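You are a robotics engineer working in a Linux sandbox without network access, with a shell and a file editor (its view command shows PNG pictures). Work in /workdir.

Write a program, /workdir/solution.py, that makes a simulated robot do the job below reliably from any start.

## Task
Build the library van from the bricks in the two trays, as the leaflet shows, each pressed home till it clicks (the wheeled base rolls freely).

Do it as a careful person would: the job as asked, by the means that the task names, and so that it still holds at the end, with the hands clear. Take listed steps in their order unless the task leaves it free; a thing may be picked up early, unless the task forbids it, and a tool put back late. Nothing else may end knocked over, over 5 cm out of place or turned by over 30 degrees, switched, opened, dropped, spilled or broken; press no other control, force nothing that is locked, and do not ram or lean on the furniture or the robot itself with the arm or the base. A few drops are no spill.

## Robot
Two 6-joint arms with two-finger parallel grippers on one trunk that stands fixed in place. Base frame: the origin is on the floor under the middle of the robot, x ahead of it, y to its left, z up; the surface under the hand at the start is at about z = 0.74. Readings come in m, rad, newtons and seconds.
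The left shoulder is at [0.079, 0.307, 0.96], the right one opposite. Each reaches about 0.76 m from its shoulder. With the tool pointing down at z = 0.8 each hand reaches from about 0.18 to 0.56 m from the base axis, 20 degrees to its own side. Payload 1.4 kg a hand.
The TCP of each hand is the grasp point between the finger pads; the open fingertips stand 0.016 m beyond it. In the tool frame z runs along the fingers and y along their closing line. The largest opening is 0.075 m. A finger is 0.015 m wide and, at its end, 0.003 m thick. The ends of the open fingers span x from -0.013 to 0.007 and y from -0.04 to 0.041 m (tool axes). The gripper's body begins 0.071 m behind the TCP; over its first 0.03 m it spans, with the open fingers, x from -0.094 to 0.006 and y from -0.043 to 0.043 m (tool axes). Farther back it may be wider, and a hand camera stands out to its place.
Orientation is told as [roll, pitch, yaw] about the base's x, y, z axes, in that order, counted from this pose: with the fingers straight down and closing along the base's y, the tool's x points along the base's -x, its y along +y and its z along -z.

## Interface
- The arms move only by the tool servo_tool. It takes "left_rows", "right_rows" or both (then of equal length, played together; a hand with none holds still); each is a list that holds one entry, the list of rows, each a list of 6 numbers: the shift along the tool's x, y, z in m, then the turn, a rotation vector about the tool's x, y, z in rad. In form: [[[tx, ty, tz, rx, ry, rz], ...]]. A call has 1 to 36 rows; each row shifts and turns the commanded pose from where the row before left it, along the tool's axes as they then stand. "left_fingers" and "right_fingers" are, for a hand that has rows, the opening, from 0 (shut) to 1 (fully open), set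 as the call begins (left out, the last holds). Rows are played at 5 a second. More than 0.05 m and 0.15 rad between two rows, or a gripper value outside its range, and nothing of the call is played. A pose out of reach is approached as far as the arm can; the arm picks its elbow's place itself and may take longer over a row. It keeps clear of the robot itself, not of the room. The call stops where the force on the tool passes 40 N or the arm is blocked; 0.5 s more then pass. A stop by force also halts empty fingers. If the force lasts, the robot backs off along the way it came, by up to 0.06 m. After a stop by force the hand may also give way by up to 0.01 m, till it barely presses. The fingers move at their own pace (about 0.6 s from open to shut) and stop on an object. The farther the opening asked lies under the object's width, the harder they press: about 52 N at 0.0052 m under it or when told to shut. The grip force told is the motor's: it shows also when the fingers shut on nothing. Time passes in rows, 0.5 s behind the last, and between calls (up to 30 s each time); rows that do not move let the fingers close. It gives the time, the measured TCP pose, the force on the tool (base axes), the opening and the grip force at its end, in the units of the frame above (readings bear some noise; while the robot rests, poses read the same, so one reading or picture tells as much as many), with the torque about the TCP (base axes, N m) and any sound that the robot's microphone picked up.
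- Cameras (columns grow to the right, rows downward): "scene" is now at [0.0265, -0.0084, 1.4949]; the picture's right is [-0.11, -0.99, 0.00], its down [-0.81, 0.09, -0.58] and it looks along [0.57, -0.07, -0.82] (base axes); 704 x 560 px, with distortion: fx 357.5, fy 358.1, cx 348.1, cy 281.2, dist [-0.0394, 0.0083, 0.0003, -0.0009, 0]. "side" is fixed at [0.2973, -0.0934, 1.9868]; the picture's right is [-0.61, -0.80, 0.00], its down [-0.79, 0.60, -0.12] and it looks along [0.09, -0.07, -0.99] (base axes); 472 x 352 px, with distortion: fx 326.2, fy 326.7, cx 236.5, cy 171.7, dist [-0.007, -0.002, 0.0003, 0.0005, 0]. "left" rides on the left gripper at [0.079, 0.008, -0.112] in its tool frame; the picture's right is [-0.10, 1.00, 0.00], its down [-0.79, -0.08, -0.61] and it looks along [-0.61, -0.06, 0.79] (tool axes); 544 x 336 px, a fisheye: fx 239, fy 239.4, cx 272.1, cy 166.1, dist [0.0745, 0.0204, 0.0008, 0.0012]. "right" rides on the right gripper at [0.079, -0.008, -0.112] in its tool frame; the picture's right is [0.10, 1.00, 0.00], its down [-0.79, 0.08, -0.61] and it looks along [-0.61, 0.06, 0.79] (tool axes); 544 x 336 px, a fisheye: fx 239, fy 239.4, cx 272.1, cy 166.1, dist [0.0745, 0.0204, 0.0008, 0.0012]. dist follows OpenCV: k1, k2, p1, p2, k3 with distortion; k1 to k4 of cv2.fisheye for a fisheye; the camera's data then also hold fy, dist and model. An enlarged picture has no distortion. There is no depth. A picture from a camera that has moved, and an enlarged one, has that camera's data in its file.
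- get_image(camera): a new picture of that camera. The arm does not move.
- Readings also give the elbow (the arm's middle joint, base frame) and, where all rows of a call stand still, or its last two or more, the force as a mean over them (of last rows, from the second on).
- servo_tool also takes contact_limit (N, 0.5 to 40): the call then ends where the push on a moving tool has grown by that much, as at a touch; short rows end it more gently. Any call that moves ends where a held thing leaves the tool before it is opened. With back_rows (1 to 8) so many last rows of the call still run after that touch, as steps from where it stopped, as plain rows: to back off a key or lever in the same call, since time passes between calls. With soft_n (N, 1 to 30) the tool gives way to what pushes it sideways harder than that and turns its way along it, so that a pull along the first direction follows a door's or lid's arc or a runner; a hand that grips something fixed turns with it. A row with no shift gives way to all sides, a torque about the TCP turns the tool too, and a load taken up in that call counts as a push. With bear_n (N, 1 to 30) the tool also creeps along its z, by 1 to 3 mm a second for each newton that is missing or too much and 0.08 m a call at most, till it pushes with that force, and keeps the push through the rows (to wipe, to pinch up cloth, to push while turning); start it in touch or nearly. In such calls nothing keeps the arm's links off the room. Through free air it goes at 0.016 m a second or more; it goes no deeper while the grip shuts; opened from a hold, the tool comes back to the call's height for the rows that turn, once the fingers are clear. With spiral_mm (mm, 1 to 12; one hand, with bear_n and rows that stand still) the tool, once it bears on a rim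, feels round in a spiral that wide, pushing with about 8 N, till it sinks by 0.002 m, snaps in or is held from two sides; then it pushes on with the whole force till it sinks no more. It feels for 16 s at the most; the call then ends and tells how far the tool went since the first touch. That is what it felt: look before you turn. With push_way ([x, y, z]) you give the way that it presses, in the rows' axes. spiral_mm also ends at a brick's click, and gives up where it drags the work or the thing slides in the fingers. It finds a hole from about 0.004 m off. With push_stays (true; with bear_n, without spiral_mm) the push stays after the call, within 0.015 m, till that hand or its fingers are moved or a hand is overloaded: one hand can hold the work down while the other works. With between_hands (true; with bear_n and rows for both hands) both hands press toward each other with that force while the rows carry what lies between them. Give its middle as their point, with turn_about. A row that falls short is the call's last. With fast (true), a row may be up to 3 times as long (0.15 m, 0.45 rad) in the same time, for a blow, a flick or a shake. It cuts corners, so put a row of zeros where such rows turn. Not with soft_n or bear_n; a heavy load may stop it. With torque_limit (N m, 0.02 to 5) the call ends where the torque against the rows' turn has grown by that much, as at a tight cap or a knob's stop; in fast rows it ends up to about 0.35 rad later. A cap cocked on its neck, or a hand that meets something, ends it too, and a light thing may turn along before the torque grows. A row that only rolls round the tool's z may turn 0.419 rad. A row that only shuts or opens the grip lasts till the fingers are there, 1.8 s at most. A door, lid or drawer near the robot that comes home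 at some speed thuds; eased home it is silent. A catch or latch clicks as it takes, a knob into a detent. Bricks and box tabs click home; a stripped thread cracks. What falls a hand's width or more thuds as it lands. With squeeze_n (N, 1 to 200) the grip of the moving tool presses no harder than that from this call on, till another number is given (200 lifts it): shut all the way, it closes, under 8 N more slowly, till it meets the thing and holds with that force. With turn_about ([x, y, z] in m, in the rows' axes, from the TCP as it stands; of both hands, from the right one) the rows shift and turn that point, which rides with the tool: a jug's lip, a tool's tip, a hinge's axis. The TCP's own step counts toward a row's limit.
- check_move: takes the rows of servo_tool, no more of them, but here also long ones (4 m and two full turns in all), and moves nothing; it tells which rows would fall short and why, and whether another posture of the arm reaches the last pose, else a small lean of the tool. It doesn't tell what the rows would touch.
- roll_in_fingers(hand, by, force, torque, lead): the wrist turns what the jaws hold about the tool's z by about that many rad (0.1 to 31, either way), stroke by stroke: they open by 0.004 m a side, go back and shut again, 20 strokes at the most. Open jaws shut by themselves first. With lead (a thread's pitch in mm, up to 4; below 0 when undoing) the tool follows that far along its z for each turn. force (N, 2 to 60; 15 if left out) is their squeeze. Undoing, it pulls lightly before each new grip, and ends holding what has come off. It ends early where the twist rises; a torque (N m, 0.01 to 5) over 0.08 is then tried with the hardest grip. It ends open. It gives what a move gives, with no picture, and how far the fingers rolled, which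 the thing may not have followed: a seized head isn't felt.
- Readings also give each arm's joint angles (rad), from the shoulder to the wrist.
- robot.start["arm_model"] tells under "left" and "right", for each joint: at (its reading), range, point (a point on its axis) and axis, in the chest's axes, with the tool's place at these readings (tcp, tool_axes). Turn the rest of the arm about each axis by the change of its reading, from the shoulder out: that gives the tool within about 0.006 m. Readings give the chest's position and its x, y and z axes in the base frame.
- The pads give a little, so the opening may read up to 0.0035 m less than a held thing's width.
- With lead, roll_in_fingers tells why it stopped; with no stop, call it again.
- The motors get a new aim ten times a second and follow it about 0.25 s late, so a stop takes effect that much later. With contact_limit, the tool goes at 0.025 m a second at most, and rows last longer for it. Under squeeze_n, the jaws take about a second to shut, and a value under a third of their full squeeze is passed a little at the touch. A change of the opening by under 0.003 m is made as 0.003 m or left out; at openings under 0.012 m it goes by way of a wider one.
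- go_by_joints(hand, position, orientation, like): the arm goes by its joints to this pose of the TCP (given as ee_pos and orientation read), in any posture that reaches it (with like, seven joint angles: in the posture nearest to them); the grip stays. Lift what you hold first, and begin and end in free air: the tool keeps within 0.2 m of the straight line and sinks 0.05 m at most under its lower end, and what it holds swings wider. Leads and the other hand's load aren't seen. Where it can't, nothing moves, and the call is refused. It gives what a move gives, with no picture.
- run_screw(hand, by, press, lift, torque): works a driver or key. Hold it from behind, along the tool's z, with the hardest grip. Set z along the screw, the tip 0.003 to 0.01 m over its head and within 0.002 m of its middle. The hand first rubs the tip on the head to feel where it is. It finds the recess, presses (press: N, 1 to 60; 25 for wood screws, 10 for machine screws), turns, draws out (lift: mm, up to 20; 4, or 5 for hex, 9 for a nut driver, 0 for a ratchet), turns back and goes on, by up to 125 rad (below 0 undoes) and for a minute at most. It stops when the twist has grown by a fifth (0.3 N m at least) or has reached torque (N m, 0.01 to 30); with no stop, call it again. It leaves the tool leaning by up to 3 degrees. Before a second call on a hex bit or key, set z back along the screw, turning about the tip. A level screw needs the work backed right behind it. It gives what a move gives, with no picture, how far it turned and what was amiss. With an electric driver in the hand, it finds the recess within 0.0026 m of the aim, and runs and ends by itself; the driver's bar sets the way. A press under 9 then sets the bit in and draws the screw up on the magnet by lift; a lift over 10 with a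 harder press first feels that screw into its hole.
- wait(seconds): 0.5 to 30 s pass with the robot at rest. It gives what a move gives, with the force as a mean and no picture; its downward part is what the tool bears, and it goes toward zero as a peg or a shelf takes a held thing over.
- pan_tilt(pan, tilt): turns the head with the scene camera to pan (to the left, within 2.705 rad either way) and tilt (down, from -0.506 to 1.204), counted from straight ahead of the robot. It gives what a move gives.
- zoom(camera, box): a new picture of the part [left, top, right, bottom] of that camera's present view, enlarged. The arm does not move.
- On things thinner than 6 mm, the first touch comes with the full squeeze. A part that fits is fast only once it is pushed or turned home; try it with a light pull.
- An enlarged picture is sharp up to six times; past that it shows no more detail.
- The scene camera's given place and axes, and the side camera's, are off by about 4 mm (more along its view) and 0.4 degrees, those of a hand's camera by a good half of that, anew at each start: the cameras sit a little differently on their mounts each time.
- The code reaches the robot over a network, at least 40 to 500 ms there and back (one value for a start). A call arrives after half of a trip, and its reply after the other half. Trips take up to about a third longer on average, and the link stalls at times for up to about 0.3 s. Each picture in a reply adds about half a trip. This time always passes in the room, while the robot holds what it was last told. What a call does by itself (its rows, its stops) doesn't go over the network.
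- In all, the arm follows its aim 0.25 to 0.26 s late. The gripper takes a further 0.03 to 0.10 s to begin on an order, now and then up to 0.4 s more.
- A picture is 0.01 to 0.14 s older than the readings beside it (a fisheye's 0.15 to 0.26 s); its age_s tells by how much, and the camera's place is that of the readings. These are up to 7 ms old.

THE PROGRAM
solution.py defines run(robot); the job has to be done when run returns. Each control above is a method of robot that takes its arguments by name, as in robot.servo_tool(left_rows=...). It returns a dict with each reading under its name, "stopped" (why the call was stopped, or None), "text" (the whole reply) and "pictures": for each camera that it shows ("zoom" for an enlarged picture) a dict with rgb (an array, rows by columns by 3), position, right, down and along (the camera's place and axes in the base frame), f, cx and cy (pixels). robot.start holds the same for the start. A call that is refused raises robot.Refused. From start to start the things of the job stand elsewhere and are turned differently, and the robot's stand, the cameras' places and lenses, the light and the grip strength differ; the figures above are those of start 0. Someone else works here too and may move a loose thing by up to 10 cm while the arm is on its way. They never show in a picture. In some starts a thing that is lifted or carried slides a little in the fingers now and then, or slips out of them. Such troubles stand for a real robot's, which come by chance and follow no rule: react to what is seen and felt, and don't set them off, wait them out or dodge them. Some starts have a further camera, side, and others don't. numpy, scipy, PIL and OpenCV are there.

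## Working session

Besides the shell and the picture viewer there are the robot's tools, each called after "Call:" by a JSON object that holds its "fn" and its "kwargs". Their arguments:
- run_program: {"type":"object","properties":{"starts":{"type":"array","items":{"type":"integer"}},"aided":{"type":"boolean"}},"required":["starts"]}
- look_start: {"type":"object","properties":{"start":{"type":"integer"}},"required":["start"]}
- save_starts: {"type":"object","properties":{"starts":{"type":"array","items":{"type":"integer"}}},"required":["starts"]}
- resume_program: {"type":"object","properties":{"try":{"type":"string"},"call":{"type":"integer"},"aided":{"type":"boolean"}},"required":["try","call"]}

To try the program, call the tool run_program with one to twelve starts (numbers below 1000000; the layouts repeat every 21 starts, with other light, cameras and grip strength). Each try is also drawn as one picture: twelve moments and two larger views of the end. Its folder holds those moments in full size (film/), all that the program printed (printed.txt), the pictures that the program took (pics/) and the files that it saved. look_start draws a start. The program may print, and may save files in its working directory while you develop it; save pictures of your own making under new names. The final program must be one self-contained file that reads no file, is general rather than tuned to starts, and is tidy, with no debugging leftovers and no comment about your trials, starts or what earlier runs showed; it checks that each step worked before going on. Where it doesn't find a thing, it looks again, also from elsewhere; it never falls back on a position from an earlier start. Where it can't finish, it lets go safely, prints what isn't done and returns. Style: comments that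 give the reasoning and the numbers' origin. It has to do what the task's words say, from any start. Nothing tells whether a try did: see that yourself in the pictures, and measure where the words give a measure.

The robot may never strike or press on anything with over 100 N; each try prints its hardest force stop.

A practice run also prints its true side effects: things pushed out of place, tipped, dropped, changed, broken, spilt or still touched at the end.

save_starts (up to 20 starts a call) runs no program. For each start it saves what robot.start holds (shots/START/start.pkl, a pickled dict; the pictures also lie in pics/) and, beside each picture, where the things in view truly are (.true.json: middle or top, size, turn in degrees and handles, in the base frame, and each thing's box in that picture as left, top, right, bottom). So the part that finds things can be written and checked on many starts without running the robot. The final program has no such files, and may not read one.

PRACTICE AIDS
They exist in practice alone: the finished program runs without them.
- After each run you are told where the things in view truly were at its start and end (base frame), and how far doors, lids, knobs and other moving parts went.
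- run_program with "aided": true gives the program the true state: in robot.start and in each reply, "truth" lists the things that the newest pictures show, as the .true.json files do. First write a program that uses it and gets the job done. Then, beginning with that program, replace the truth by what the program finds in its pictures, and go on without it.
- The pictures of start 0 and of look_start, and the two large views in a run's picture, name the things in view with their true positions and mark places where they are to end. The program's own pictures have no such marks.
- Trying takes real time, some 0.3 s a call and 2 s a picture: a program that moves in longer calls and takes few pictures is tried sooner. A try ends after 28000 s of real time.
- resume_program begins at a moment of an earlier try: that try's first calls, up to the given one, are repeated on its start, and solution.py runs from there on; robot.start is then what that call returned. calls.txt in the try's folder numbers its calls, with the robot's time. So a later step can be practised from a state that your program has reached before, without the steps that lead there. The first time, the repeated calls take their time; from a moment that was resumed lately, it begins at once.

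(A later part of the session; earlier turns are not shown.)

```bash
cd /workdir && cat src/40_arm.py src/45_hand.py
```

```text
# ---------------------------------------------------------------------------
# Arms
# ---------------------------------------------------------------------------

FINGERS_DOWN = np.diag([-1.0, 1.0, -1.0])
JOINTS = [0, 1, 3, 4, 5, 6]         # the third of the seven readings is no joint
SHOULDER, WRIST = 1, [3, 4, 5]      # among those six

# The joints' figures (rad) come from moving each one slowly to and fro.
PRE_SLIDING = 2.5e-3    # travel over which a joint's friction builds up
RUN_UP = 0.018          # travel after which it slides steadily, and so stops where it is meant to
BACKLASH = np.array([3.7, 1.5, 0.3, 0.8, 2.0, 1.5]) * 1e-3      # half the play of each gear
# N m per rad, from how far the command has to lead for a given force.
STIFFNESS = np.array([80.0, 80.0, 80.0, 10.0, 10.0, 10.0])

# check_move shows where the arm would meet the robot itself: when it swings inward
# or folds its elbow past these angles, and when the camera, the back of the
# gripper or the fingertips (tool's axes) come too near the trunk's upper corner.
INMOST_SWING, TIGHTEST_ELBOW = 1.26, 2.61
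OUTERMOST = np.array([(0.09, 0, -0.11, 1), (-0.06, 0.06, -0.04, 1), (-0.06, -0.06, -0.04, 1), (0, 0, FINGERTIP, 1)]).T
TRUNK, TRUNK_MARGIN = np.array([[0.14], [0.5], [0.84]]), 0.03


class Trouble(Exception):
    """A step did not work out."""


class Rethink(Trouble):
    """A closer look has shown that a plan won't do; all is still where it is thought to be."""


class Linkage:
    """Forward and inverse kinematics from the robot's arm model."""

    def __init__(self, start, hand):
        model = start["arm_model"][hand]
        chest = np.array(start["chest position"]).round(2)
        self.at = np.array(model["at"])[JOINTS]
        self.limits = np.array(model["range"])[JOINTS]
        self.points = np.array(model["point"])[JOINTS] + chest
        self.axes = np.array([unit(model["axis"][joint]) for joint in JOINTS])
        self.tool = axes_pose(model["tool_axes"], np.array(model["tcp"]) + chest)
        # The last two axes cross in the wrist point, which lies in the plane of
        # the three parallel joints.
        self.wrist = self.points[4] + self.axes[4] * (self.axes[4] @ (self.points[5] - self.points[4]))
        self.wrist_in_tool = apply(inverse(self.tool), self.wrist)
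        self.outward = np.cross(self.axes[1], (0, 0, 1))
        self.upper = self.in_plane(self.points[2] - self.points[1])
        self.fore = self.in_plane(self.points[3] - self.points[2])
        self.straight = self.at[2] - np.angle(self.fore / self.upper)
        self.limits[0, 1], self.limits[2] = INMOST_SWING, (self.straight + 0.05, TIGHTEST_ELBOW)

    def in_plane(self, vector):
        """A vector of the arm's plane as a complex number whose angle grows with the joints'."""
        return vector[..., 2] + 1j * (vector @ self.outward)

    def stages(self, joints):
        """How these joint angles (one set or many) move each link, from the trunk to the tool."""
        frames = [np.eye(4)]
        for axis, point, angle in zip(self.axes, self.points, np.moveaxis(joints - self.at, -1, 0)):
            rotation = turns(axis, angle)
            frames.append(frames[-1] @ pose(rotation, point - rotation @ point))
        return frames

    def forward(self, joints):
        return self.stages(joints)[-1] @ self.tool

    def chain(self, joints):
        """The tool's pose, and each joint's axis and a point on it."""
        *frames, last = self.stages(joints)
        return (last @ self.tool, np.array([frame[:3, :3] @ axis for frame, axis in zip(frames, self.axes)]),
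                np.array([apply(frame, point) for frame, point in zip(frames, self.points)]))

    def jacobian(self, joints, in_tool):
        """Speed of a point that rides on the tool (rows 0-2) and its turn (rows 3-5) per joint."""
        tool, axes, points = self.chain(joints)
        return np.vstack([np.cross(axes, apply(tool, in_tool) - points).T, axes.T])

    def solve(self, tools):
        """Joint angles (elbow up, unlimited) for one pose or many; too far ones get a straight elbow."""
        origin, pitch_axis, rotations = self.points[0], self.axes[1], tools[..., :3, :3]
        wrist = rotations @ self.wrist_in_tool + tools[..., :3, 3] - origin
        swing = wrap(np.arctan2(wrist[..., 1], wrist[..., 0]) - math.atan2(self.outward[1], self.outward[0]))
        back = turns((0, 0, 1), -swing)
        change = back @ rotations @ self.tool[:3, :3].T
        roll_axis = change @ self.axes[5]
        sense = np.sign(np.cross(self.axes[4], self.axes[5]) @ pitch_axis)
        side = sense * (np.arcsin(np.clip(roll_axis @ pitch_axis, -1, 1)) - math.asin(self.axes[5] @ pitch_axis))
        sideways = turns(self.axes[4], side)
        pitch = np.angle(self.in_plane(roll_axis) / self.in_plane(sideways @ self.axes[5]))
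        pitched = turns(pitch_axis, pitch)
        rolled = np.swapaxes(pitched @ sideways, -1, -2) @ change @ self.axes[4]
        roll = np.arctan2(rolled @ np.cross(self.axes[5], self.axes[4]), rolled @ self.axes[4])
        span = self.in_plane((back @ wrist[..., None])[..., 0] + origin - self.points[1]
                             + pitched @ (self.points[3] - self.wrist))
        upper, fore = abs(self.upper), abs(self.fore)
        bend = np.arccos(np.clip((abs(span) ** 2 - upper ** 2 - fore ** 2) / (2 * upper * fore), -1, 1))
        shoulder = np.angle(span / (upper + fore * np.exp(1j * bend)) / self.upper)
        elbow = self.straight + bend - self.at[2]
        joints = self.at + np.stack([swing * self.axes[0][2], shoulder, elbow,
                                     pitch - shoulder - elbow, side, roll], -1)
        joints[..., [3, 5]] = wrap(joints[..., [3, 5]])
        return joints

    def slack(self, joints):
        """About how far (rad) the arm is from the end of a joint's range, from being stretched, or from the trunk."""
        ends = np.minimum(joints - self.limits[:, 0], self.limits[:, 1] - joints).min(-1)
        beyond = np.maximum(np.abs(self.forward(joints)[..., :3, :] @ OUTERMOST) - TRUNK, 0)
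        trunk = 4 * (np.linalg.norm(beyond, axis=-2).min(-1) - TRUNK_MARGIN)
        return np.min([ends, (joints[..., 2] - self.straight - 0.1) / 2, trunk], 0)

    def sway(self, joints):
        """How far the tool wanders by itself: an elbow that is bent by under 0.85 rad does not hold still."""
        return np.maximum(0, 0.85 - (joints[..., 2] - self.straight)) * 5 * MM

    def reach(self, point):
        """Level distance from the shoulder's upright axis."""
        return np.linalg.norm((point - self.points[0])[..., :2], axis=-1)

    def dead_band(self, joints):
        """How far a command leads a sliding joint: its friction, which grows with its load, over its stiffness."""
        tool = self.forward(joints)
        slant = np.linalg.norm(tool[:2, 2])
        return np.array([8.5, 5.5 + 44 * self.reach(tool[:3, 3]), 13.5 + 4 * slant,
                         12.8 + 9 * slant, 13.4, 11.5]) * 1e-3


class Arm:
    """One arm, driven joint by joint with the joints' friction and play allowed for."""

    def __init__(self, robot, hand, sounds):
        self.robot, self.name, self.sounds = robot, hand, sounds
        self.link = Linkage(robot.start, hand)
        self.motors = np.array(robot.start[hand + "_joint angles"])[JOINTS]
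        self.play = np.zeros(6)             # motor minus link
        self.aim = self.motors              # the commanded joint angles, as far as they are known
        self.read(robot.start)

    @property
    def joints(self):
        return self.motors - self.play

    def read(self, reply):
        motors = np.array(reply[self.name + "_joint angles"])[JOINTS]
        self.play = np.clip(self.play + motors - self.motors, -BACKLASH, BACKLASH)
        self.motors, self.stopped = motors, reply.get("stopped")
        self.force = np.array(reply[self.name + "_contact_force"])
        self.opening = reply[self.name + "_grip_width"]
        self.sounds += re.findall("click|pop", str(reply.get("heard")))
        if reply.get("heard"): note("HEARD", what=str(reply.get("heard")))

    def rows_to(self, aims):
        """Rows that lead the command through these joint angles."""
        rows, last = [], self.link.forward(self.aim)
        for aim in aims:
            step = twist_of(inverse(last) @ self.link.forward(aim))
            parts = math.ceil(max(np.linalg.norm(step[:3]) / 0.045, np.linalg.norm(step[3:]) / 0.135, 1e-6))
            for part in range(1, parts + 1):
                tool = self.link.forward(self.aim + (aim - self.aim) * part / parts)
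                rows.append([float(x) for x in twist_of(inverse(last) @ tool)])
                last = tool
            self.aim = np.array(aim)
        return rows

    def command(self, aims, fingers=None):
        """Play these commands. A stop leaves the command near the arm, and is a Trouble."""
        rows = self.rows_to(aims)
        options = {} if fingers is None else {self.name + "_fingers": float(np.clip(fingers / FULL_OPENING, 0, 1))}
        for first in range(0, len(rows), 36):
            try:
                self.read(self.robot.servo_tool(**{self.name + "_rows": [rows[first:first + 36]]}, **options))
            except self.robot.Refused as refusal:
                self.stopped = str(refusal)
            if self.stopped:
                self.aim = self.motors
                note("STOPPED", why=self.stopped)
                raise Trouble(f"the {self.name} arm was stopped: {self.stopped}")

    def set_fingers(self, opening):
        self.command([self.aim] * 4, opening)

    def follow(self, path, fingers=None, free=True):
        """Go through these joint angles, each command ahead by the joint's play and dead band.

        At the end the commands fall back into the middle of their bands, where the joints stay put.
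        """
        joints, play, lead = self.joints, self.play, self.aim - self.motors
        aims, run = [], np.zeros(6)
        for point in np.clip(path, *self.link.limits.T):
            step, band = point - joints, self.link.dead_band(point)
            lead = np.clip(lead + step / PRE_SLIDING * band, -band, band)
            play = np.clip(play + step / PRE_SLIDING * 2 * BACKLASH, -BACKLASH, BACKLASH)
            run = np.where(step * run < 0, 0, run) + step
            joints = point
            aims.append(point + play + lead)
        self.command(aims + [aims[-1]] * 2 + [joints + play], fingers)
        # Where a joint slid freely, its rest tells where the command truly was.
        slid = np.abs(run) > 0.7 * RUN_UP
        self.play = np.where(slid, play, self.play)
        miss = self.motors - (joints + play)
        if free:
            self.aim = self.aim + slid * miss * np.clip(np.abs(miss) / 0.016, 0.25, 1)

    def settle(self, goal, ways, fingers=None):
        """Bring joints to the goal with a run-up in the given ways (+1 or -1; 0 stays as it is)."""
        start = self.joints
        goal = np.where(ways == 0, start, goal)
        back = goal - ways * np.maximum(RUN_UP, (goal - start) * ways)
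        self.follow(joint_path(start, back) + [back] + list(np.linspace(back, goal, 5)[1:]), fingers)


def eased(count):
    """Shares of a way that starts and ends slowly."""
    return (1 - np.cos(np.linspace(0, math.pi, count + 1)[1:])) / 2


def joint_path(start, *stations):
    path = []
    for goal in stations:
        path += [start + (goal - start) * t for t in eased(int(np.abs(goal - start).max() / 0.1) + 2)]
        start = goal
    return path


class Hand(Arm):
    """An arm with its camera, which teaches it where it truly is.

    The errors are: offset and gain of each joint's reading, a shift and a turn of
    the whole arm, and a shift and a turn of the tool against the last joint.
    """

    ERROR_SPREAD = np.r_[[0.04] * 6, 0.01, 0.02, 0.02, 0.02, 0.01, 0.005,
                         0.015, 0.008, 0.008, 0.01, 0.02, 0.01, [0.001] * 3, [0.004] * 3]
    USUAL = np.array([0, 0.8, 1.3, 1.0, 1.57, 0])       # where the gains have no effect
    UNEXPLAINED = np.r_[[0.8 * MM] * 3, [0.3 * DEG] * 3]    # what this model leaves over in a look

    def __init__(self, robot, hand, sounds):
        super().__init__(robot, hand, sounds)
        self.lens = robot.start["pictures"][hand]
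        self.mount = inverse(self.link.forward(self.joints)) @ camera_pose(self.lens)
        self.sightings = []                 # the last ones of the van and of other parts, 20 of each
        self.set_errors(np.zeros(24))
        self.held = self.hold = None        # the part in the fingers and its pose in the tool's axes
        self.taken_at = None                # the tool's pose when it took that part
        self.hold_score = 0.0               # how well the last picture agreed with the hold

    def set_errors(self, errors):
        self.errors = errors
        self.offsets, self.gains = errors[:6], errors[6:12]
        self.footing = shift(*self.link.points[0]) @ pose_of(errors[12:18]) @ shift(*-self.link.points[0])
        self.flange = pose_of(errors[18:])

    def true_joints(self, joints):
        return joints + self.offsets + self.gains * (joints - self.USUAL)

    def tool_at(self, joints):
        return self.footing @ self.link.forward(self.true_joints(joints)) @ self.flange

    @property
    def tool(self):
        return self.tool_at(self.joints)

    def joints_for(self, tools):
        """Joint readings that put the tool at this pose, or at each of these."""
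        true = self.link.solve(inverse(self.footing) @ tools @ inverse(self.flange))
        return (true - self.offsets + self.gains * self.USUAL) / (1 + self.gains)

    def slack(self, tools):
        return self.link.slack(self.joints_for(tools))

    def learn(self, seen, of_van, expected, vagueness, key):
        """Take in that a thing lying flat near `expected` was seen at `seen`.

        vagueness: how far its x, y and yaw may be from the expected ones.
        Sightings with the same key are of one thing that has not moved.
        """
        others, alike = ([old for old in self.sightings if old[0] == group] for group in (not of_van, of_van))
        newest = (of_van, self.joints, inverse(self.tool) @ seen, expected, vagueness, key)
        self.sightings = others + alike[-19:] + [newest]
        things = {}
        for *_, vagueness, key in self.sightings:
            things.setdefault(key, (24 + 3 * len(things), vagueness))
        spread = np.concatenate([self.ERROR_SPREAD] + [vagueness for _, vagueness in things.values()])
        values = np.r_[self.errors, np.zeros(3 * len(things))]
        for step in range(3):
            normal, pull = np.diag(spread ** -2.0), -values / spread ** 2
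            for _, joints, in_tool, expected, _, key in self.sightings:
                first = things[key][0]
                tool, axes, points = self.link.chain(self.true_joints(joints))
                tool = self.footing @ tool @ self.flange
                found, (x, y, yaw) = tool @ in_tool, values[first:first + 3]
                truth = shift(x, y) @ turned(expected, yaw)
                miss = np.r_[found[:3, 3] - truth[:3, 3], turn_vector(found[:3, :3] @ truth[:3, :3].T)]
                rates = np.zeros((6, len(values)))
                rates[:, :6] = np.vstack([np.cross(axes, found[:3, 3] - apply(self.footing, points)).T, axes.T])
                rates[:, 6:12] = rates[:, :6] * (joints - self.USUAL)
                for column, frame in ((12, shift(*self.link.points[0])), (18, tool)):
                    rates[:3, column:column + 3] = rates[3:, column + 3:column + 6] = frame[:3, :3]
                    rates[:3, column + 3:column + 6] = np.cross(frame[:3, :3].T, found[:3, 3] - frame[:3, 3]).T
                rates[[0, 1, 5], [first, first + 1, first + 2]] = -1
                weights = self.UNEXPLAINED ** -2.0
                if step:    # a sighting that fits badly counts for less
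                    weights = weights / (1 + (miss ** 2 @ weights) / 25)
                normal += rates.T @ (rates * weights[:, None])
                pull -= rates.T @ (weights * miss)
            values = values + np.linalg.solve(normal, pull)
            self.set_errors(values[:24])
        return self.tool @ in_tool

    def command(self, aims, fingers=None):
        super().command(aims, fingers)
        if self.held and self.opening < NOTHING_HELD:
            raise Trouble(f"the {self.held} is not in the fingers")

    def look(self, points, margin=0.0):
        """An enlarged picture that shows these points with a margin (m) around them."""
        camera = self.tool @ self.mount
        local = apply(inverse(camera), points)
        pixels = lens_pixels(self.lens, local)
        size = np.array(self.lens["rgb"].shape[1::-1])
        # 46 pixels make the sixfold enlargement, past which there is no more detail.
        half = np.ptp(pixels, axis=0).max() / 2 + margin * self.lens["f"] / np.linalg.norm(local.mean(0))
        half = np.clip(half, 46, 120)
        middle = np.clip((pixels.min(0) + pixels.max(0)) / 2, half, size - half)
        box = [int(x) for x in np.r_[middle - half, middle + half]]
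        return Picture(self.robot.zoom(camera=self.name, box=box)["pictures"]["zoom"], camera)

    def finger_screens(self):
        return make_fingers(self.opening).solids.moved(self.tool)

    def find_own_fingers(self):
        """Correct the camera's place on its mount by where it sees the open fingers; False if it can't tell.

        The place is least sure along the view, which shows in how far apart the fingers look.
        """
        fingers = make_fingers(self.opening)
        picture = self.look(apply(self.tool, fingers.edges[:, :3]), 5 * MM)
        sight = unit(apply(self.tool, (0, 0, FINGERTIP)) - picture.eye)
        guesses = search(picture, fingers, [shift(*sight * far * MM) @ self.tool for far in range(-14, 15, 2)],
                         7 * MM, lying=False)
        fit = max((refine(picture, fingers, guess, [5 * MM] * 3 + [0.003] * 3, 1.5 * MM, prior=self.tool)
                   for _, guess in guesses[:5]), key=lambda fit: fit.score)
        note("fingers", hand=self.name, score=fit.score, miss=inverse(self.tool) @ fit.frame, picture=picture,
             shapes=[(fingers, fit.frame)])
        if fit.score > 0.28:    # one finger alone scores about 0.2
            self.mount = inverse(fit.frame) @ picture.camera
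        return fit.score > 0.28

    def glide(self, tool, step=0.008, **options):
        """Go there in a straight line, as far as the arm reaches."""
        start = self.tool
        way, rotation = tool[:3, 3] - start[:3, 3], turn_vector(tool[:3, :3] @ start[:3, :3].T)
        count = int(max(np.linalg.norm(way) / step, np.linalg.norm(rotation) / 0.08)) + 2
        path = self.joints_for(np.array([pose(turn(rotation * t) @ start[:3, :3], start[:3, 3] + way * t)
                                         for t in eased(count)]))
        self.follow(path, **options)

    def poise(self, tool, bound_for, fingers=None):
        """Settle at a pose, each joint coming from the side that it will go on from."""
        goal = self.joints_for(tool)
        if self.link.slack(goal) < 0:
            raise Rethink(f"the {self.name} arm does not reach that far")
        # A joint that has no part in it always comes from the same side, so that its play stays the same.
        ways = np.where(self.joints_for(bound_for) > goal - 0.002, 1, -1)
        self.settle(goal, ways, fingers)

    def touch(self, point, drop):
        """Lower a point that rides on the tool by the shoulder alone, so that it ends with a light push."""
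        aim = self.aim.copy()
        lever = -self.link.jacobian(self.true_joints(self.joints), point)[2, SHOULDER]
        aim[SHOULDER] = self.motors[SHOULDER] + drop / lever + self.link.dead_band(self.joints)[SHOULDER] + 0.006
        self.command(list(np.linspace(self.aim, aim, 8)[1:]) + [aim])

    def presses(self, point, forces):
        """Push straight down with that point, by each of these forces in turn."""
        touching = self.aim.copy()
        per_newton = -self.link.jacobian(self.true_joints(self.joints), point)[2] / STIFFNESS
        for force in forces:
            pushing = touching + force * per_newton
            with contextlib.suppress(Trouble):      # a part that snaps home can jolt the arm into a stop
                self.command(list(np.linspace(self.aim, pushing, 9)[1:]) + [pushing] * 4)
            note("  press", n=force, force=self.force)
            yield force
            if self.stopped:
                return

    def relax(self):
        """Take the push away. The joints spring back as it goes, so this takes two rounds."""
        for share in (0.8, 1):
            self.command(list(np.linspace(self.aim, self.aim + share * (self.motors - self.aim), 5)[1:]))
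```

```bash
cd /workdir && cat src/60_work.py
```

```text
# ---------------------------------------------------------------------------
# Handling single parts
# ---------------------------------------------------------------------------

PARKED = np.array([-0.5, -0.1, 1.62, 1.3, 1.57, 0])     # either arm; clear of the head's view
FIRST_LOOK, LAST_LOOK = 0.055, 0.026    # how far behind its grip the tool stands when it looks
WIDEST_LOOK = 0.04                      # a part that is farther from its place is left to the scene camera
FAIR_FIT = 0.42                         # a right model finds about 0.55 of its edges, a mere outline 0.35
LEAST_ROOM = 2.5 * MM                   # beside a finger: the arm stops within about 1.5 mm


class Bench:
    """The table with what is on it, and the two hands that work there."""

    def __init__(self, robot):
        self.robot = robot
        self.sounds = []                        # a brick clicks as it latches, and pops if it comes loose again
        self.hands = [Hand(robot, name, self.sounds) for name in ("left", "right")]
        self.failures = []                      # (hand, tool's pose) of the grips that have gone wrong
        self.dropped = set()                    # names of the parts that have slipped out of a hand
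        self.furniture, self.van, self.parts, self.mounted = None, None, [], []

    def obstacles(self, *ignored, loose=True):
        solids = self.furniture.solids
        for part in self.parts:
            if part not in ignored and (loose or part is self.van):
                solids += (part.shape.solids if part is self.van else part.shape.box).moved(part.frame)
        return Obstacles(solids)

    @staticmethod
    def raised(hand, joints, height):
        """Joint angles that hold the tool as these do, but at least that high and, if need be, nearer."""
        tool = hand.tool_at(joints)
        inward = (hand.link.points[0] - tool[:3, 3]) * (1, 1, 0)
        tool = shift(z=max(0, TABLE + height - tool[2, 3])) @ tool
        lifted = hand.joints_for(np.array([shift(*inward * share) @ tool for share in np.arange(0, 0.5, 0.03)]))
        reached = hand.link.slack(lifted) > 0.01
        return lifted[reached.argmax()] if reached.any() else joints - (0, 2 * height, 0, 0, 0, 0)

    @staticmethod
    def way_room(hand, path, openings, obstacles):
        room, load = np.inf, box_points(hand.held.shape.box.hulls[0], 0.008) if hand.held else None
        for joints in path:
            tool = hand.tool_at(joints)
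            room = min(room, tool[2, 3] - FINGERTIP - TABLE, *(obstacles.room(tool, opening) for opening in openings))
            if hand.held:
                points = apply(tool @ hand.hold, load)
                room = min(room, obstacles.distance(points).min(), points[:, 2].min() - TABLE)
        return room

    def travel(self, hand, goal, fingers=None):
        """Go to these joint angles by the lowest of a few ways that keeps clear."""
        for other in self.hands:
            if other is not hand and np.abs(goal - PARKED).max() > 0.05:
                self.park(other)
        start, obstacles = hand.joints, self.obstacles(hand.held)
        openings = {round(opening, 3) for opening in (hand.opening, fingers) if opening is not None}
        enough = min(0.018, 0.8 * self.way_room(hand, [start, goal], openings, obstacles))
        routes = [[]] + [[self.raised(hand, start, height), self.raised(hand, goal, height)]
                         for height in (0.09, 0.12, 0.16, 0.2)]
        routes.append([routes[-1][0], np.r_[(start[0] + goal[0]) / 2, PARKED[1:5], (start[5] + goal[5]) / 2],
                       routes[-1][1]])
        ways = []
        for stations in routes:
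            path = joint_path(start, *stations, goal)
            fine = np.linspace(np.array([start] + path[:-1]), np.array(path), 3)[1:].reshape(-1, 6)
            ways.append((self.way_room(hand, fine, openings, obstacles), path))
            if ways[-1][0] >= enough:
                break
        room, path = max(ways, key=lambda way: way[0])
        note("travel", hand=hand.name, route=len(ways), room=room * 1e3)
        hand.follow(path, fingers)

    def park(self, hand):
        if np.abs(hand.joints - PARKED).max() > 0.05:
            if self.furniture is None:
                hand.follow(joint_path(hand.joints, PARKED))
            else:
                self.travel(hand, PARKED)

    def screens(self, hand, target):
        """All that may hide the target from the hand's camera."""
        solids = hand.finger_screens()
        for part in self.parts:
            if part not in (target, hand.held) and np.linalg.norm(part.middle - target.middle) < 0.13:
                solids += part.shape.bodies.moved(part.frame)
        if hand.held not in (None, target):
            solids += hand.held.shape.solids.moved(hand.tool @ hand.hold)
        return solids

    def locate(self, hand, part, reach):
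        """Find a part near its last place in a close-up, and note where it is."""
        rough = len(hand.sightings) < 2     # the hand's errors are still unknown
        reach = max(reach, 0.025 * rough)
        picture = hand.look(apply(part.frame, part.shape.corners), reach)
        screens = self.screens(hand, part)
        spread = [0.01] * 3 + [0.1] * 3 if rough or part.perched else lying_spread(0.005, 0.005, 0.02, 0.1)
        fit = fit_near(picture, part.shape, part.frame, reach, spread, screens)
        if part is self.van or reach > 8 * MM:      # the van may have rolled at any time
            fit = in_right_row(picture, part.shape, fit, spread, screens)
        if part is not self.van and reach > 8 * MM and (fit.score < FAIR_FIT or str(part) in self.dropped):
            fit = self.second_thoughts(picture, part, fit, spread, screens)
        note("locate", hand=hand.name, part=str(part), score=fit.score, miss=inverse(part.frame) @ fit.frame,
             picture=picture, shapes=[(part.shape, fit.frame)], screens=screens, keep=(part.colour, part.kind, part.frame, reach, rough, screens.hulls, len(self.mounted)))
        if fit.score < (0.2 if part is self.van else 0.25) or not self.has_colour(picture, part, fit.frame, screens):
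            if reach < WIDEST_LOOK:
                part.seen_as = None
                self.locate(hand, part, WIDEST_LOOK)
                return
            if part is not self.van:
                self.parts.remove(part)
            raise Trouble(f"the {part} is not where it was")
        if np.abs(fit.frame - part.frame)[:3, :3].max() > 0.3:
            part.frame, part.seen_as = fit.frame, None
            raise Rethink(f"the {part} lies otherwise than was thought")
        if part.perched:
            part.frame = fit.frame
            return
        moved = np.linalg.norm((fit.frame - part.frame)[:2, 3]) > (0.03 if rough else 0.012)
        if part.seen_as is None or moved:
            vagueness = (0.03 if moved else 5 * MM,) * 2 + (1.0,)
            part.seen_as = (self.furniture.settled(part.shape, part.frame), vagueness, object())
        part.frame = hand.learn(fit.frame, part is self.van, *part.seen_as)

    def second_thoughts(self, picture, part, fit, spread, screens):
        """This fit, or a clearly better one with the part turned or on another side.

        Another side is unlikely unless the part has fallen. Upside down, a brick has the same outline.
        """
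        frames = [other.frame for other in self.matches_in(picture, part, part.middle, part.bottom, screens)[:3]]
        frames.append(fit.frame @ shift(z=part.shape.high[2] - STUD_HEIGHT) @ spin(x=math.pi))
        others = [refine(picture, part.shape, frame, spread, 1.2 * MM, screens) for frame in frames]

        def credit(other):
            likely = part.shape.rest_at(other.frame) == part.rest or str(part) in self.dropped
            return evidence_of(other) * (1 if other is fit else 0.9 if likely else 0.5)

        return max([fit] + [other for other in others if other.score > 0.33], key=credit)

    @staticmethod
    def colour_in(picture, colour):
        return colour_mask(colour, *hue_saturation_value(picture.smooth, np.percentile(picture.smooth, 80)), True)

    def has_colour(self, picture, part, frame, screens):
        """Whether what lies there has the part's colour; the one-by-two bricks differ in nothing else."""
        if part is self.van:
            return True
        inside = silhouette(picture, part.shape.bodies.moved(frame))
        return (inside & (self.colour_in(picture, part.colour) | silhouette(picture, screens))).sum() > inside.sum() / 3

    def matches_in(self, picture, part, point, height, screens):
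        """How the part may lie, on any side, near a point on that level; the likeliest first."""
        pixel, models = picture.project(np.r_[point[:2], height + 0.01])[0], part.on_each_side()
        if height > TABLE + DECK_BOTTOM:    # among the van's studs it mostly lies tilted
            picture.level_spread = (5 * MM, 0.1)
            tilts = [spin(*axis * angle * DEG) for axis in np.eye(2) for angle in (-38, -19, 19, 38)]
            models += [Part(part.colour, part.kind, tilt @ model.frame) for model in models for tilt in tilts]
        matches = matches_near(picture, self.colour_in(picture, part.colour), models,
                               pixel, 0.025, lambda _: height, screens)
        return sorted((match for match in matches if not match.overlaps(self.van)), key=lambda match: -match.evidence)

    @staticmethod
    def opening_for(tool, width, obstacles):
        """The opening that leaves the fingers most room on both sides, and that room."""
        best = (-1, 0)
        for gap in (7 * MM, 4.5 * MM, 3 * MM):
            opening = min(FULL_OPENING, width + 2 * gap)
            room = obstacles.room(tool, opening)
            if room > 0:
                room = min(room, *(obstacles.room(tool @ shift(z=-back), opening) for back in (0.02, 0.045)))
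            best = max(best, (min(room, (opening - width) / 2), opening))
            if room > gap:
                break
        return best[::-1]

    def pick(self, hand, part, grip):
        note("PICK", hand=hand.name, part=str(part), cost=grip.cost, reach=float(hand.link.reach(part.middle)))
        self.travel(hand, hand.joints_for(part.frame @ grip.tool @ shift(z=-FIRST_LOOK)), FULL_OPENING)
        self.locate(hand, part, 0.015)
        opening, room = self.opening_for(part.frame @ grip.tool, grip.width, self.obstacles(part))
        self.failures.append((hand, part.frame @ grip.tool))
        if room < LEAST_ROOM - MM or hand.slack(part.frame @ grip.tool) < 0.03:
            raise Rethink(f"the {part} has to be taken in another way")
        for attempt in range(6):
            tool = part.frame @ grip.tool
            hand.poise(tool @ shift(z=-LAST_LOOK), tool, opening)
            self.locate(hand, part, 5 * MM)
            miss = twist_of(inverse(part.frame @ grip.tool) @ hand.tool)
            note("  above", miss=pose_of(miss), room=room * 1e3)
            if np.abs(miss[:2]).max() < (1.2 + 0.3 * attempt) * MM:
                break
        # Down along the tool, with the joints that have no part in that left alone.
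        tool = part.frame @ grip.tool
        low = apply(tool, (0, 0, FINGERTIP))[2] < part.bottom + 3 * MM
        hand.glide(hand.tool @ shift(z=MM * low - miss[2]), step=0.006, free=not low)
        for attempt in range(4):
            miss = (inverse(tool) @ hand.tool)[:3, 3]
            note("  at grip", miss=inverse(tool) @ hand.tool, force=hand.force)
            if (np.abs(miss) < np.array([3, 4, 2.5]) * MM + 0.7 * attempt * MM).all():
                break
            if miss[2] < -6 * MM and np.linalg.norm(hand.force) > 10:
                raise Trouble(f"the fingers have met something on their way to the {part}")
            hand.glide(tool, step=0.002, free=not low)
        else:
            raise Trouble(f"the {hand.name} hand does not get to the {part}")
        hand.set_fingers(0)
        note("  shut", miss=inverse(tool) @ hand.tool, force=hand.force, opening=hand.opening)
        width = np.ptp(part.shape.bodies.hulls[0], axis=0)[np.abs(grip.tool[:3, 1]).argmax()]
        if not width - 6 * MM < hand.opening < grip.width + 6 * MM:
            raise Trouble(f"the fingers have not shut on the {part}")
        hold, part.seen_as = inverse(hand.tool) @ part.frame, None
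        hand.held, hand.hold, hand.taken_at = part, squared(hold, part.shape), hand.tool
        up = shift(z=0.03) @ hand.tool
        hand.glide(up if hand.slack(up) > 0.01 else hand.tool @ shift(z=-0.04))
        self.check_hold(hand, hold)
        self.failures.pop()

    @staticmethod
    def fit_held(hand, picture, screens, *other_holds):
        """Search for the part in the fingers. Between the pads it can only slide and tip."""
        shape, tool = hand.held.shape, hand.tool
        middle = apply(hand.hold, shape.middle)
        sight = unit((middle - hand.mount[:3, 3]) * (1, 0, 1))
        tipped = [shift(*middle + sight * depth * MM) @ spin(y=tip * DEG) @ shift(*-middle) @ hand.hold
                  for depth in (-10, -5, 0, 5, 10) for tip in (-20, -10, 0, 10, 20)]
        # Seen from the side, a brick looks much the same when it is tipped, so what is expected counts for more.
        guesses = [(1.15, tool @ hold) for hold in (hand.hold, *other_holds)] + [
            (1, match) for _, match in search(picture, shape, list(tool @ tipped), 0.012, screens, lying=False)[:4]]
        spread = [0.004] * 3 + [0.06] * 3
        _, fit = max(((weight, refine(picture, shape, guess, spread, 3 * MM, screens)) for weight, guess in guesses),
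                     key=lambda pair: pair[0] * pair[1].score * pair[1].count)
        return refine(picture, shape, fit.frame, spread, 1.2 * MM, screens)

    def check_hold(self, hand, *other_holds):
        """See how the part sits in the fingers."""
        part = hand.held
        part.frame = hand.tool @ hand.hold
        picture, screens = hand.look(apply(part.frame, part.shape.corners), 8 * MM), self.screens(hand, part)
        fit = self.fit_held(hand, picture, screens, *other_holds)
        note("hold", score=fit.score, miss=inverse(hand.tool @ hand.hold) @ fit.frame, picture=picture, opening=hand.opening,
             shapes=[(part.shape, fit.frame)], screens=screens, hold=hand.hold, keep=(part.kind, hand.tool))
        if fit.score < 0.2:
            raise Trouble(f"the {part} does not sit in the fingers as it should")
        hand.hold, hand.hold_score = inverse(hand.tool) @ fit.frame, fit.score

    def landing(self, hand, frame, planned):
        """The tool's pose that gives the held part that pose, though it may have slid or tipped since the plan
        was made. Without room for that, the part is set down as it hangs."""
        shape, tool = hand.held.shape, frame @ inverse(hand.hold)
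        if hand.slack(tool) > 0.02 and self.obstacles(hand.held).room(tool, hand.opening) > MM:
            return tool
        return shape.set_on(apply(frame, shape.corners)[:, 2].min(), planned @ hand.hold) @ inverse(hand.hold)

    def put_down(self, hand, frame, planned):
        part, tool = hand.held, self.landing(hand, frame, planned)
        note("PUT", hand=hand.name, part=str(part), at=frame)
        above = shift(z=0.025) @ tool
        self.travel(hand, hand.joints_for(above if hand.slack(above) > 0 else tool @ shift(z=-0.035)))
        with contextlib.suppress(Trouble):      # what can't be made out is set down by feel
            self.check_hold(hand)
        tool = self.landing(hand, frame, planned)
        # The aim lies 3 mm under the surface, as the height is only known that well.
        hand.glide(shift(z=-3 * MM) @ tool, step=0.005, free=False)
        note("  down", miss=inverse(tool) @ hand.tool, force=hand.force)
        part.frame = self.furniture.settled(part.shape, hand.tool @ hand.hold)
        self.let_go(hand, self.opening_for(hand.tool, hand.opening, self.obstacles(part))[0])
        self.locate(hand, part, 9 * MM)

    @staticmethod
    def let_go(hand, opening):
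        hand.held = None
        hand.set_fingers(opening)
        hand.glide(hand.tool @ shift(z=-0.045))
```

```bash
cd /workdir && cat dev/n.sh; bash dev/n.sh 043_start129 1240 1330 230; ls runs/043_start129 runs/043_start129/ck | tail -20
```

```text
#!/bin/bash
awk -v a=$2 -v b=$3 '$1>=a && $1<=b' /workdir/runs/$1/notes.txt | sed 's/scores=/s=/; s/promise=/p=/; s/hand=//; s/part=//' | grep -v ' ck real' | cut -c1-${4:-150}
1240   at grip miss=[0.8 -0.3 -3.3 0.1 -0.0 -0.2] force=[-2.2 -1.3 1.2]
1241   at grip miss=[1.6 -0.4 -3.2 0.1 0.2 -0.2] force=[-2.5 -1.8 -0.2]
1242   shut miss=[1.4 -0.0 -3.5 0.0 0.2 -0.2] force=[-3.3 -1.8 -0.6] opening=0.0627
1244 hold score=0.507 miss=[-0.2 -1.2 -0.4 0.4 0.0 0.0] opening=0.0627 hold=[-2.0 -0.0 19.5 -127.2 127.2 -0.2]
1244 MOUNT slot=white plate 3x4 at (1.5, 0)
1244 travel right route=4 room=21.3
1246 hold score=0.48 miss=[-0.0 -0.1 -0.1 0.0 0.0 -0.0] opening=0.0627 hold=[-0.8 0.2 19.9 127.0 126.9 0.6]
1247 locate right black base score=0.563 miss=[-2.6 0.8 0.8 0.1 0.1 0.3]
1249 measure seen=[7.1 -3.0 19.4 -1.5 -1.7 -0.7] s=[0.461 0.509] van=[1.0 0.7 0.9 0.1 0.3 -0.3] force=[0.2 1.3 0]
1251 measure seen=[7.6 -3.0 8.0 -1.5 -1.9 -0.7] s=[0.488 0.558] van=[0.1 -1.1 -1.1 -0.3 -0.0 -0.1] force=[-0.6 -0.6 -0.3]
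1251   land at at=[6.0 -2.8 3.8 -1.5 -1.2 -0.7] p=2.84e-22
1253 measure seen=[1.8 0.6 8.8 -0.6 -0.8 0.2] s=[0.474 0.609] van=[0.4 0.7 -0.1 0.1 -0.0 -0.1] force=[-2.5 -0.8 -1.4]
1253   land at at=[-0.2 0.7 3.8 -0.5 0.1 0.2] p=0.0409
1255 measure seen=[2.7 -0.7 8.5 -1.0 -1.0 0.2] s=[0.478 0.596] van=[0.3 0.3 -0.1 0.0 -0.1 0.0] force=[0.3 0.2 0.2]
1255   land at at=[0.9 -0.5 3.8 -0.9 -0.2 0.2] p=0.0119
1257 measure seen=[2.7 -0.2 8.6 -0.8 -1.0 0.2] s=[0.47 0.597] van=[0.1 -0.7 -0.1 -0.1 -0.0 -0.0] force=[0.8 0.5 -0.6]
1257   land at at=[0.9 -0.0 3.8 -0.7 -0.2 0.2] p=0.0128
1259 measure seen=[2.6 -0.8 8.4 -1.0 -1.0 0.2] s=[0.472 0.597] van=[-0.3 0.1 0.1 0.0 0.1 0.0] force=[-0.5 -1 -0.7]
1259   land at at=[0.9 -0.6 3.8 -0.9 -0.2 0.2] p=0.015
1261 measure seen=[0.7 -0.3 8.5 -0.8 -0.5 0.2] s=[0.467 0.6] van=[-0.7 0.3 0.2 0.1 -0.1 0.1] force=[-0.2 -0.6 -0.3]
1261   land at at=[-1.1 -0.1 3.8 -0.7 0.3 0.2] p=0.00221
1263 measure seen=[2.7 -0.5 8.5 -0.8 -1.0 0.2] s=[0.472 0.611] van=[-0.1 -0.4 -0.1 -0.1 0.0 -0.0] force=[0.9 0.7 -0.9]
1263   land at at=[0.9 -0.3 3.8 -0.8 -0.2 0.2] p=0.0133
1265 measure seen=[1.4 -0.3 8.5 -0.8 -0.7 0.2] s=[0.467 0.608] van=[0.1 0.0 -0.1 0.0 -0.0 -0.0] force=[-0.9 0.4 -1.1]
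1265   land at at=[-0.4 -0.2 3.8 -0.7 0.1 0.2] p=0.4
1267 measure seen=[2.0 -0.4 8.5 -0.8 -0.9 0.2] s=[0.47 0.612] van=[-0.0 0.5 -0.0 0.1 0.0 0.0] force=[-0.6 -0.2 -0.6]
1267   land at at=[0.2 -0.3 3.8 -0.8 -0.1 0.2] p=0.866
1269   press n=27 force=[-1.9 -0.8 25.6]
1270 measure seen=[0.1 0.1 3.4 -3.2 0.6 -0.1] s=[0.45 0.587] van=[2.0 -6.3 -6.6 -0.8 -0.0 0.2] force=[-1.9 -0.8 25.6]
1273 measure seen=[0.2 -0.1 3.1 -3.7 -0.0 0.0] s=[0.475 0.609] van=[-0.1 5.8 6.4 0.7 -0.0 -0.2] force=[-0.6 -1.4 2.7]
1275 measure seen=[0.3 -0.2 3.0 -3.7 -0.1 0.1] s=[0.493 0.612] van=[0.0 0.0 0.6 0.1 -0.0 -0.0] force=[2.3 1.6 -0.7]
1275 MISSED spot=[0.191 -0.251]
1276 locate right black base score=0.623 miss=[0.0 -0.2 -0.1 -0.0 -0.0 0.0]
1277 measure seen=[0.3 -0.2 3.0 -3.8 -0.1 0.1] s=[0.494 0.615] van=[-0.0 0.1 0.1 0.0 0.0 -0.0] force=[2.3 1.6 -0.7]
1277   land at at=[0.5 -0.0 3.8 -3.8 -0.2 0.1] p=0.0293
1279 locate right black base score=0.117 miss=[2.2 -3.3 5.5 -1.0 0.5 0.2]
1280 locate right black base score=0.207 miss=[2.1 -3.0 13.2 -0.5 -0.2 -0.0]
1282 measure seen=[0.4 -0.0 2.3 -2.7 -0.5 0.2] s=[0.471 0.534] van=[4.5 7.0 17.3 1.0 0.9 -1.3] force=[0.5 -0.2 -1.1]
1284 measure seen=[0.6 0.3 1.4 -0.9 -1.2 0.6] s=[0.467 0.407] van=[3.4 4.6 18.1 0.2 -0.1 -1.6] force=[0.5 0.2 -1.7]
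1286 measure seen=[0.9 0.3 1.4 -0.8 -2.1 0.9] s=[0.466 0.354] van=[5.0 5.1 18.3 -0.2 -0.1 -1.8] force=[-1.5 -0.1 -2.3]
1288 measure seen=[0.6 0.2 1.4 -1.0 -1.2 0.5] s=[0.475 0.403] van=[4.3 5.4 17.5 0.3 0.2 -1.5] force=[0.4 1.2 -0.8]
1290 measure seen=[0.8 0.1 0.8 -0.7 -1.6 0.7] s=[0.49 0.432] van=[0.8 -0.3 -10.6 -0.2 -0.5 -0.2] force=[-2.1 -1.9 -3.7]
1290   land at at=[1.3 0.3 3.8 -0.7 -2.1 0.7] p=0.00051
1292 locate right black base score=0.621 miss=[-5.6 -0.1 11.5 0.9 3.1 0.6]
1294 measure seen=[1.2 0.7 -0.3 2.1 -2.9 1.1] s=[0.471 0.257] van=[7.9 4.1 19.3 -1.1 -2.8 -2.0] force=[-0.9 -0.3 -2.5]
1296 measure seen=[0.7 0.3 1.4 -0.8 -1.3 0.6] s=[0.469 0.389] van=[2.9 5.2 18.0 0.4 0.1 -1.5] force=[-0.5 -0.3 -1.9]
1298 measure seen=[0.7 0.2 1.4 -0.9 -1.4 0.6] s=[0.471 0.384] van=[5.0 5.1 17.8 0.1 0.0 -1.7] force=[0.6 0.5 -2.1]
1300 measure seen=[0.8 0.3 1.4 -0.7 -1.7 0.7] s=[0.481 0.366] van=[5.6 5.7 17.0 -0.2 -0.0 -1.9] force=[3 0.3 -0.9]
1302 measure seen=[0.8 0.1 0.7 -0.5 -1.6 0.6] s=[0.497 0.413] van=[0.7 -0.3 -11.4 -0.0 -0.4 0.0] force=[1.6 0.4 -0.6]
1302   land at at=[0.6 0.3 3.8 -0.5 -2.1 0.6] p=0.00501
1304 locate right black base score=0.482 miss=[-5.7 2.2 12.1 1.6 3.3 0.6]
1306 measure seen=[1.3 0.8 -0.5 2.5 -3.2 1.2] s=[0.467 0.249] van=[8.4 2.0 19.0 -1.7 -3.1 -2.1] force=[2.5 -0.2 -0.6]
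1306 TROUBLE what=the right arm does not reach that far
1307 PUT right white plate 3x4 at=[410.0 -315.0 746.0 0.0 0.0 165.0]
1307 travel right route=6 room=12.9
1310 hold score=0.483 miss=[0.0 -0.2 0.6 -1.3 -0.6 -0.2] opening=0.0629 hold=[-0.9 0.1 19.8 125.4 125.5 3.4]
1311 HEARD what=click
1311 STOPPED why=stopped in row 8 (right hand): the force on the tool passed its limit at 43 N (the readings are from after the stop); the commanded pose is now the measured one
1311 TROUBLE what=the right arm was stopped: stopped in row 8 (right hand): the force on the tool passed its limit at 43 N (the readings are from after the stop); the commanded pose is now the measured one
1312 PUT right white plate 3x4 at=[410.0 -315.0 746.0 0.0 0.0 165.0]
1312 travel right route=2 room=3.06
1314 hold score=0.477 miss=[0.1 -0.3 1.5 -3.3 -0.5 0.0] opening=0.0629 hold=[-1.1 0.2 19.1 124.3 124.7 4.0]
1315 STOPPED why=stopped in row 8 (right hand): the force on the tool passed its limit at 42 N (the readings are from after the stop); the commanded pose is now the measured one
1315 TROUBLE what=the right arm was stopped: stopped in row 8 (right hand): the force on the tool passed its limit at 42 N (the readings are from after the stop); the commanded pose is now the measured one
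1316 PUT right white plate 3x4 at=[410.0 -330.0 746.0 0.0 0.0 0.0]
1316 travel right route=1 room=12.2
1317 HEARD what=pop, pop, pop
1319 hold score=0.512 miss=[-0.1 0.0 1.8 -9.3 -1.0 1.0] opening=0.063 hold=[-1.2 0.3 17.6 122.3 122.7 7.0]
1320 STOPPED why=stopped in row 11 (right hand): the force on the tool passed its limit at 41 N (the readings are from after the stop); the commanded pose is now the measured one
1320 TROUBLE what=the right arm was stopped: stopped in row 11 (right hand): the force on the tool passed its limit at 41 N (the readings are from after the stop); the commanded pose is now the measured one
1321 PUT right white plate 3x4 at=[410.0 -285.0 746.0 0.0 0.0 0.0]
1321 travel right route=1 room=26
1323 hold score=0.486 miss=[-0.0 -0.0 -0.1 -0.2 -0.0 0.0] opening=0.063 hold=[-0.9 0.2 15.8 117.9 116.2 15.4]
1324 STOPPED why=stopped in row 11 (right hand): the force on the tool passed its limit at 43 N (the readings are from after the stop); the commanded pose is now the measured one
1324 TROUBLE what=the right arm was stopped: stopped in row 11 (right hand): the force on the tool passed its limit at 43 N (the readings are from after the stop); the commanded pose is now the measured one
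1325 PUT right white plate 3x4 at=[410.0 -285.0 746.0 0.0 0.0 0.0]
1325 travel right route=1 room=24.3
1327 hold score=0.483 miss=[0.0 -0.0 0.0 -0.0 0.0 -0.0] opening=0.063 hold=[-1.0 0.2 15.9 117.7 116.1 15.6]
1328 STOPPED why=stopped in row 11 (right hand): the force on the tool passed its limit at 42 N (the readings are from after the stop); the commanded pose is now the measured one
1328 TROUBLE what=the right arm was stopped: stopped in row 11 (right hand): the force on the tool passed its limit at 42 N (the readings are from after the stop); the commanded pose is now the measured one
1329 PUT right white plate 3x4 at=[410.0 -285.0 746.0 0.0 0.0 0.0]
1329 travel right route=1 room=25
0696.pkl
0744.pkl
0761.pkl
0775.pkl
0832.pkl
0904.pkl
0956.pkl
0998.pkl
1016.pkl
1068.pkl
1088.pkl
1140.pkl
1165.pkl
1210.pkl
1231.pkl
1306.pkl
1311.pkl
1315.pkl
1320.pkl
1324.pkl
```

```bash
cd /workdir && bash dev/n.sh 043_start130 1303 1365 200 | grep -v "land at"; sed -n '/^LEAFLET/,/^]/p' src/20_shapes.py; grep -n "def studs_under" -A16 src/*.py
```

```text
1303   at grip miss=[-0.7 -0.7 -2.9 0.1 -0.0 0.1] force=[-1.5 -1.8 3.4]
1304   at grip miss=[-0.7 -0.6 -3.0 0.1 -0.0 0.1] force=[-0.8 -0.5 2.5]
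1305   shut miss=[-0.7 -0.6 -3.0 0.1 -0.0 0.1] force=[-2.1 -1.8 0.5] opening=0.0629
1307 hold score=0.517 miss=[-0.1 -0.3 -0.4 -0.2 -0.0 0.1] opening=0.0629 hold=[0.2 -0.0 19.0 -127.3 -127.3 0.0]
1307 MOUNT slot=white plate 3x4 at (1.5, 0)
1307 travel right route=3 room=12.9
1309 hold score=0.485 miss=[0.0 0.1 0.1 0.1 0.0 -0.0] opening=0.0629 hold=[-0.1 -0.1 19.4 127.2 127.1 0.2]
1310 locate right black base score=0.586 miss=[-0.5 0.5 -1.7 -0.1 -0.1 -0.8]
1312 measure seen=[6.3 -3.8 19.0 -1.4 -1.4 -1.0] s=[0.477 0.515] van=[0.2 1.0 1.2 0.3 0.2 -0.1] force=[-0.7 -0.7 -0.1]
1314 measure seen=[6.7 -3.9 7.0 -1.4 -1.4 -1.0] s=[0.491 0.579] van=[0.1 -0.1 0.1 -0.0 0.0 -0.0] force=[-0.4 -0.3 -0.2]
1316 measure seen=[0.3 0.2 8.0 -0.5 -0.3 0.1] s=[0.484 0.638] van=[0.9 0.6 -0.4 0.0 -0.0 -0.1] force=[-0.5 0.7 -0.1]
1318 measure seen=[1.0 -0.6 7.7 -0.5 -0.4 0.1] s=[0.483 0.633] van=[-0.0 -0.2 0.1 0.0 -0.1 0.0] force=[-0.7 -0.3 -0.4]
1320 measure seen=[0.9 -0.9 7.6 -0.6 -0.4 0.1] s=[0.482 0.643] van=[0.0 0.1 0.0 0.0 0.0 -0.0] force=[-1.3 -1.8 -0.6]
1322 measure seen=[0.4 -0.9 7.6 -0.6 -0.3 0.1] s=[0.48 0.638] van=[-0.1 -0.1 -0.0 -0.0 0.0 -0.0] force=[0.3 0.5 0]
1324 measure seen=[0.9 -0.3 7.8 -0.5 -0.4 0.1] s=[0.478 0.643] van=[0.4 0.1 -0.1 0.0 -0.1 0.0] force=[-0.4 0 0]
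1326 measure seen=[2.2 -1.3 7.5 -0.7 -0.6 0.1] s=[0.481 0.63] van=[-0.5 -0.0 0.2 0.0 0.1 0.0] force=[0.4 0.4 -0.5]
1328 measure seen=[2.4 -0.8 7.6 -0.6 -0.7 0.1] s=[0.476 0.646] van=[0.1 -0.2 -0.0 -0.0 -0.0 -0.0] force=[-0.2 0.3 -0.5]
1330 measure seen=[2.6 -0.7 7.6 -0.6 -0.7 0.1] s=[0.471 0.633] van=[0.2 -0.3 -0.0 -0.0 -0.1 0.0] force=[-0.5 -0.6 -1.4]
1332 measure seen=[1.1 -0.4 7.7 -0.5 -0.4 0.1] s=[0.48 0.645] van=[-0.0 0.3 -0.0 0.0 0.1 -0.0] force=[-1.7 -0.8 -0.7]
1334 measure seen=[2.4 -0.7 7.7 -0.6 -0.7 0.1] s=[0.478 0.625] van=[-0.0 0.1 0.0 0.0 0.0 -0.0] force=[1.1 0.4 0.3]
1336 measure seen=[1.9 -0.6 7.7 -0.5 -0.6 0.1] s=[0.488 0.632] van=[-0.5 -0.0 0.2 0.0 0.0 -0.0] force=[0.6 0.2 -0.6]
1338 measure seen=[2.3 -0.7 7.7 -0.5 -0.7 0.1] s=[0.484 0.641] van=[0.0 0.1 -0.1 0.0 0.0 0.0] force=[0.2 0.6 1.1]
1340 measure seen=[2.5 -0.7 7.7 -0.5 -0.7 0.1] s=[0.478 0.637] van=[-0.0 -0.3 0.0 -0.0 0.0 -0.0] force=[1.4 -0.5 0]
1342 measure seen=[0.7 -0.3 7.7 -0.5 -0.3 0.1] s=[0.48 0.619] van=[0.0 0.0 -0.0 -0.0 0.0 -0.0] force=[-0.5 0.2 -0.2]
1344 measure seen=[2.7 -0.8 7.6 -0.5 -0.8 0.1] s=[0.472 0.632] van=[0.1 0.5 0.0 0.1 -0.1 0.0] force=[1 0.3 -0.7]
1346 measure seen=[1.7 -0.5 7.7 -0.5 -0.5 0.1] s=[0.477 0.633] van=[-0.0 -0.1 -0.0 -0.0 0.0 0.0] force=[0.4 -0.1 -1.2]
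1348   press n=27 force=[-1.8 -1.4 25.5]
1349 measure seen=[-0.1 -0.1 3.5 -2.2 0.7 -0.0] s=[0.49 0.632] van=[1.5 -5.5 -7.0 -0.8 0.1 0.1] force=[-1.8 -1.4 25.5]
1352 measure seen=[0.1 -0.3 3.4 -2.6 0.2 0.1] s=[0.488 0.634] van=[0.3 4.0 6.0 0.5 -0.0 -0.1] force=[0.1 0.7 1.5]
1354 measure seen=[0.1 -0.3 3.4 -2.7 0.1 0.1] s=[0.48 0.619] van=[0.2 2.6 4.5 0.7 -0.1 -0.0] force=[1.5 0.8 -0.9]
1354 MISSED spot=[0.084 -0.301]
1355 locate right black base score=0.65 miss=[0.2 -0.1 -0.2 0.0 -0.1 -0.0]
1356 measure seen=[0.1 -0.4 3.4 -2.7 0.1 0.1] s=[0.519 0.633] van=[-0.2 0.0 0.0 -0.0 0.1 0.0] force=[1.5 0.8 -0.9]
1358 locate right black base score=0.653 miss=[-0.7 -6.2 9.4 -0.8 -0.0 0.0]
1360 measure seen=[0.3 -0.3 2.8 -2.1 -0.8 0.4] s=[0.487 0.528] van=[6.5 8.4 17.4 1.3 0.5 0.6] force=[-0.5 -1.5 -2.4]
1362 measure seen=[0.7 -0.3 2.3 -1.5 -1.8 0.7] s=[0.481 0.429] van=[6.4 6.5 16.6 -0.2 0.0 -1.6] force=[0.1 -0.2 -2]
1364 measure seen=[0.6 -0.2 2.1 -1.1 -1.7 0.7] s=[0.484 0.415] van=[5.9 7.1 17.5 -0.0 0.0 -1.9] force=[1 -1.2 -1.6]
LEAFLET = [
    [Slot("teal", "brick 2x4", -2, v, 0, 0) for v in (-1, 1)],
    [Slot("teal", "brick 2x4", 1, 0, 0, 90), Slot("teal", "slope 2x4", 3, 0, 0, 0)],
    [Slot(colour, "brick 1x2", i - 2.5, 0, 3, 90) for i, colour in enumerate(("red", "yellow", "blue"))],
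    [Slot(colour, "brick 1x2", i - 2.5, 0, 6, 90) for i, colour in enumerate(("green", "purple", "orange"))],
    [Slot("white", "window 1x2", 1, v, 3, 0) for v in (-1.5, 1.5)],
    [Slot("white", "window 1x4", u, 0, 3, 90) for u in (-3.5, 2.5)],
    [Slot("teal", "plate 2x4", -2, v, 9, 0) for v in (-1, 1)] + [Slot("white", "plate 3x4", 1.5, 0, 9, 90)],
    [Slot("yellow", "slope 2x2", -3, 0, 10, 0), Slot("yellow", "slope 2x2", -1, 0, 10, 180),
     Slot("orange", "round 1x1", 1.5, -0.5, 10, 0)],
]
src/20_shapes.py:288:def studs_under(slot):
src/20_shapes.py-289-    """The studs that hold a part, in its own frame."""
src/20_shapes.py-290-    studs = [apply(other.frame, SHAPES[other.kind].studs) for step in LEAFLET for other in step]
src/20_shapes.py-291-    studs = apply(inverse(slot.frame), np.vstack(studs + [SHAPES["base"].studs]))
src/20_shapes.py-292-    return studs[(np.abs(studs) < (*SHAPES[slot.kind].high[:2], MM)).all(1)]
```

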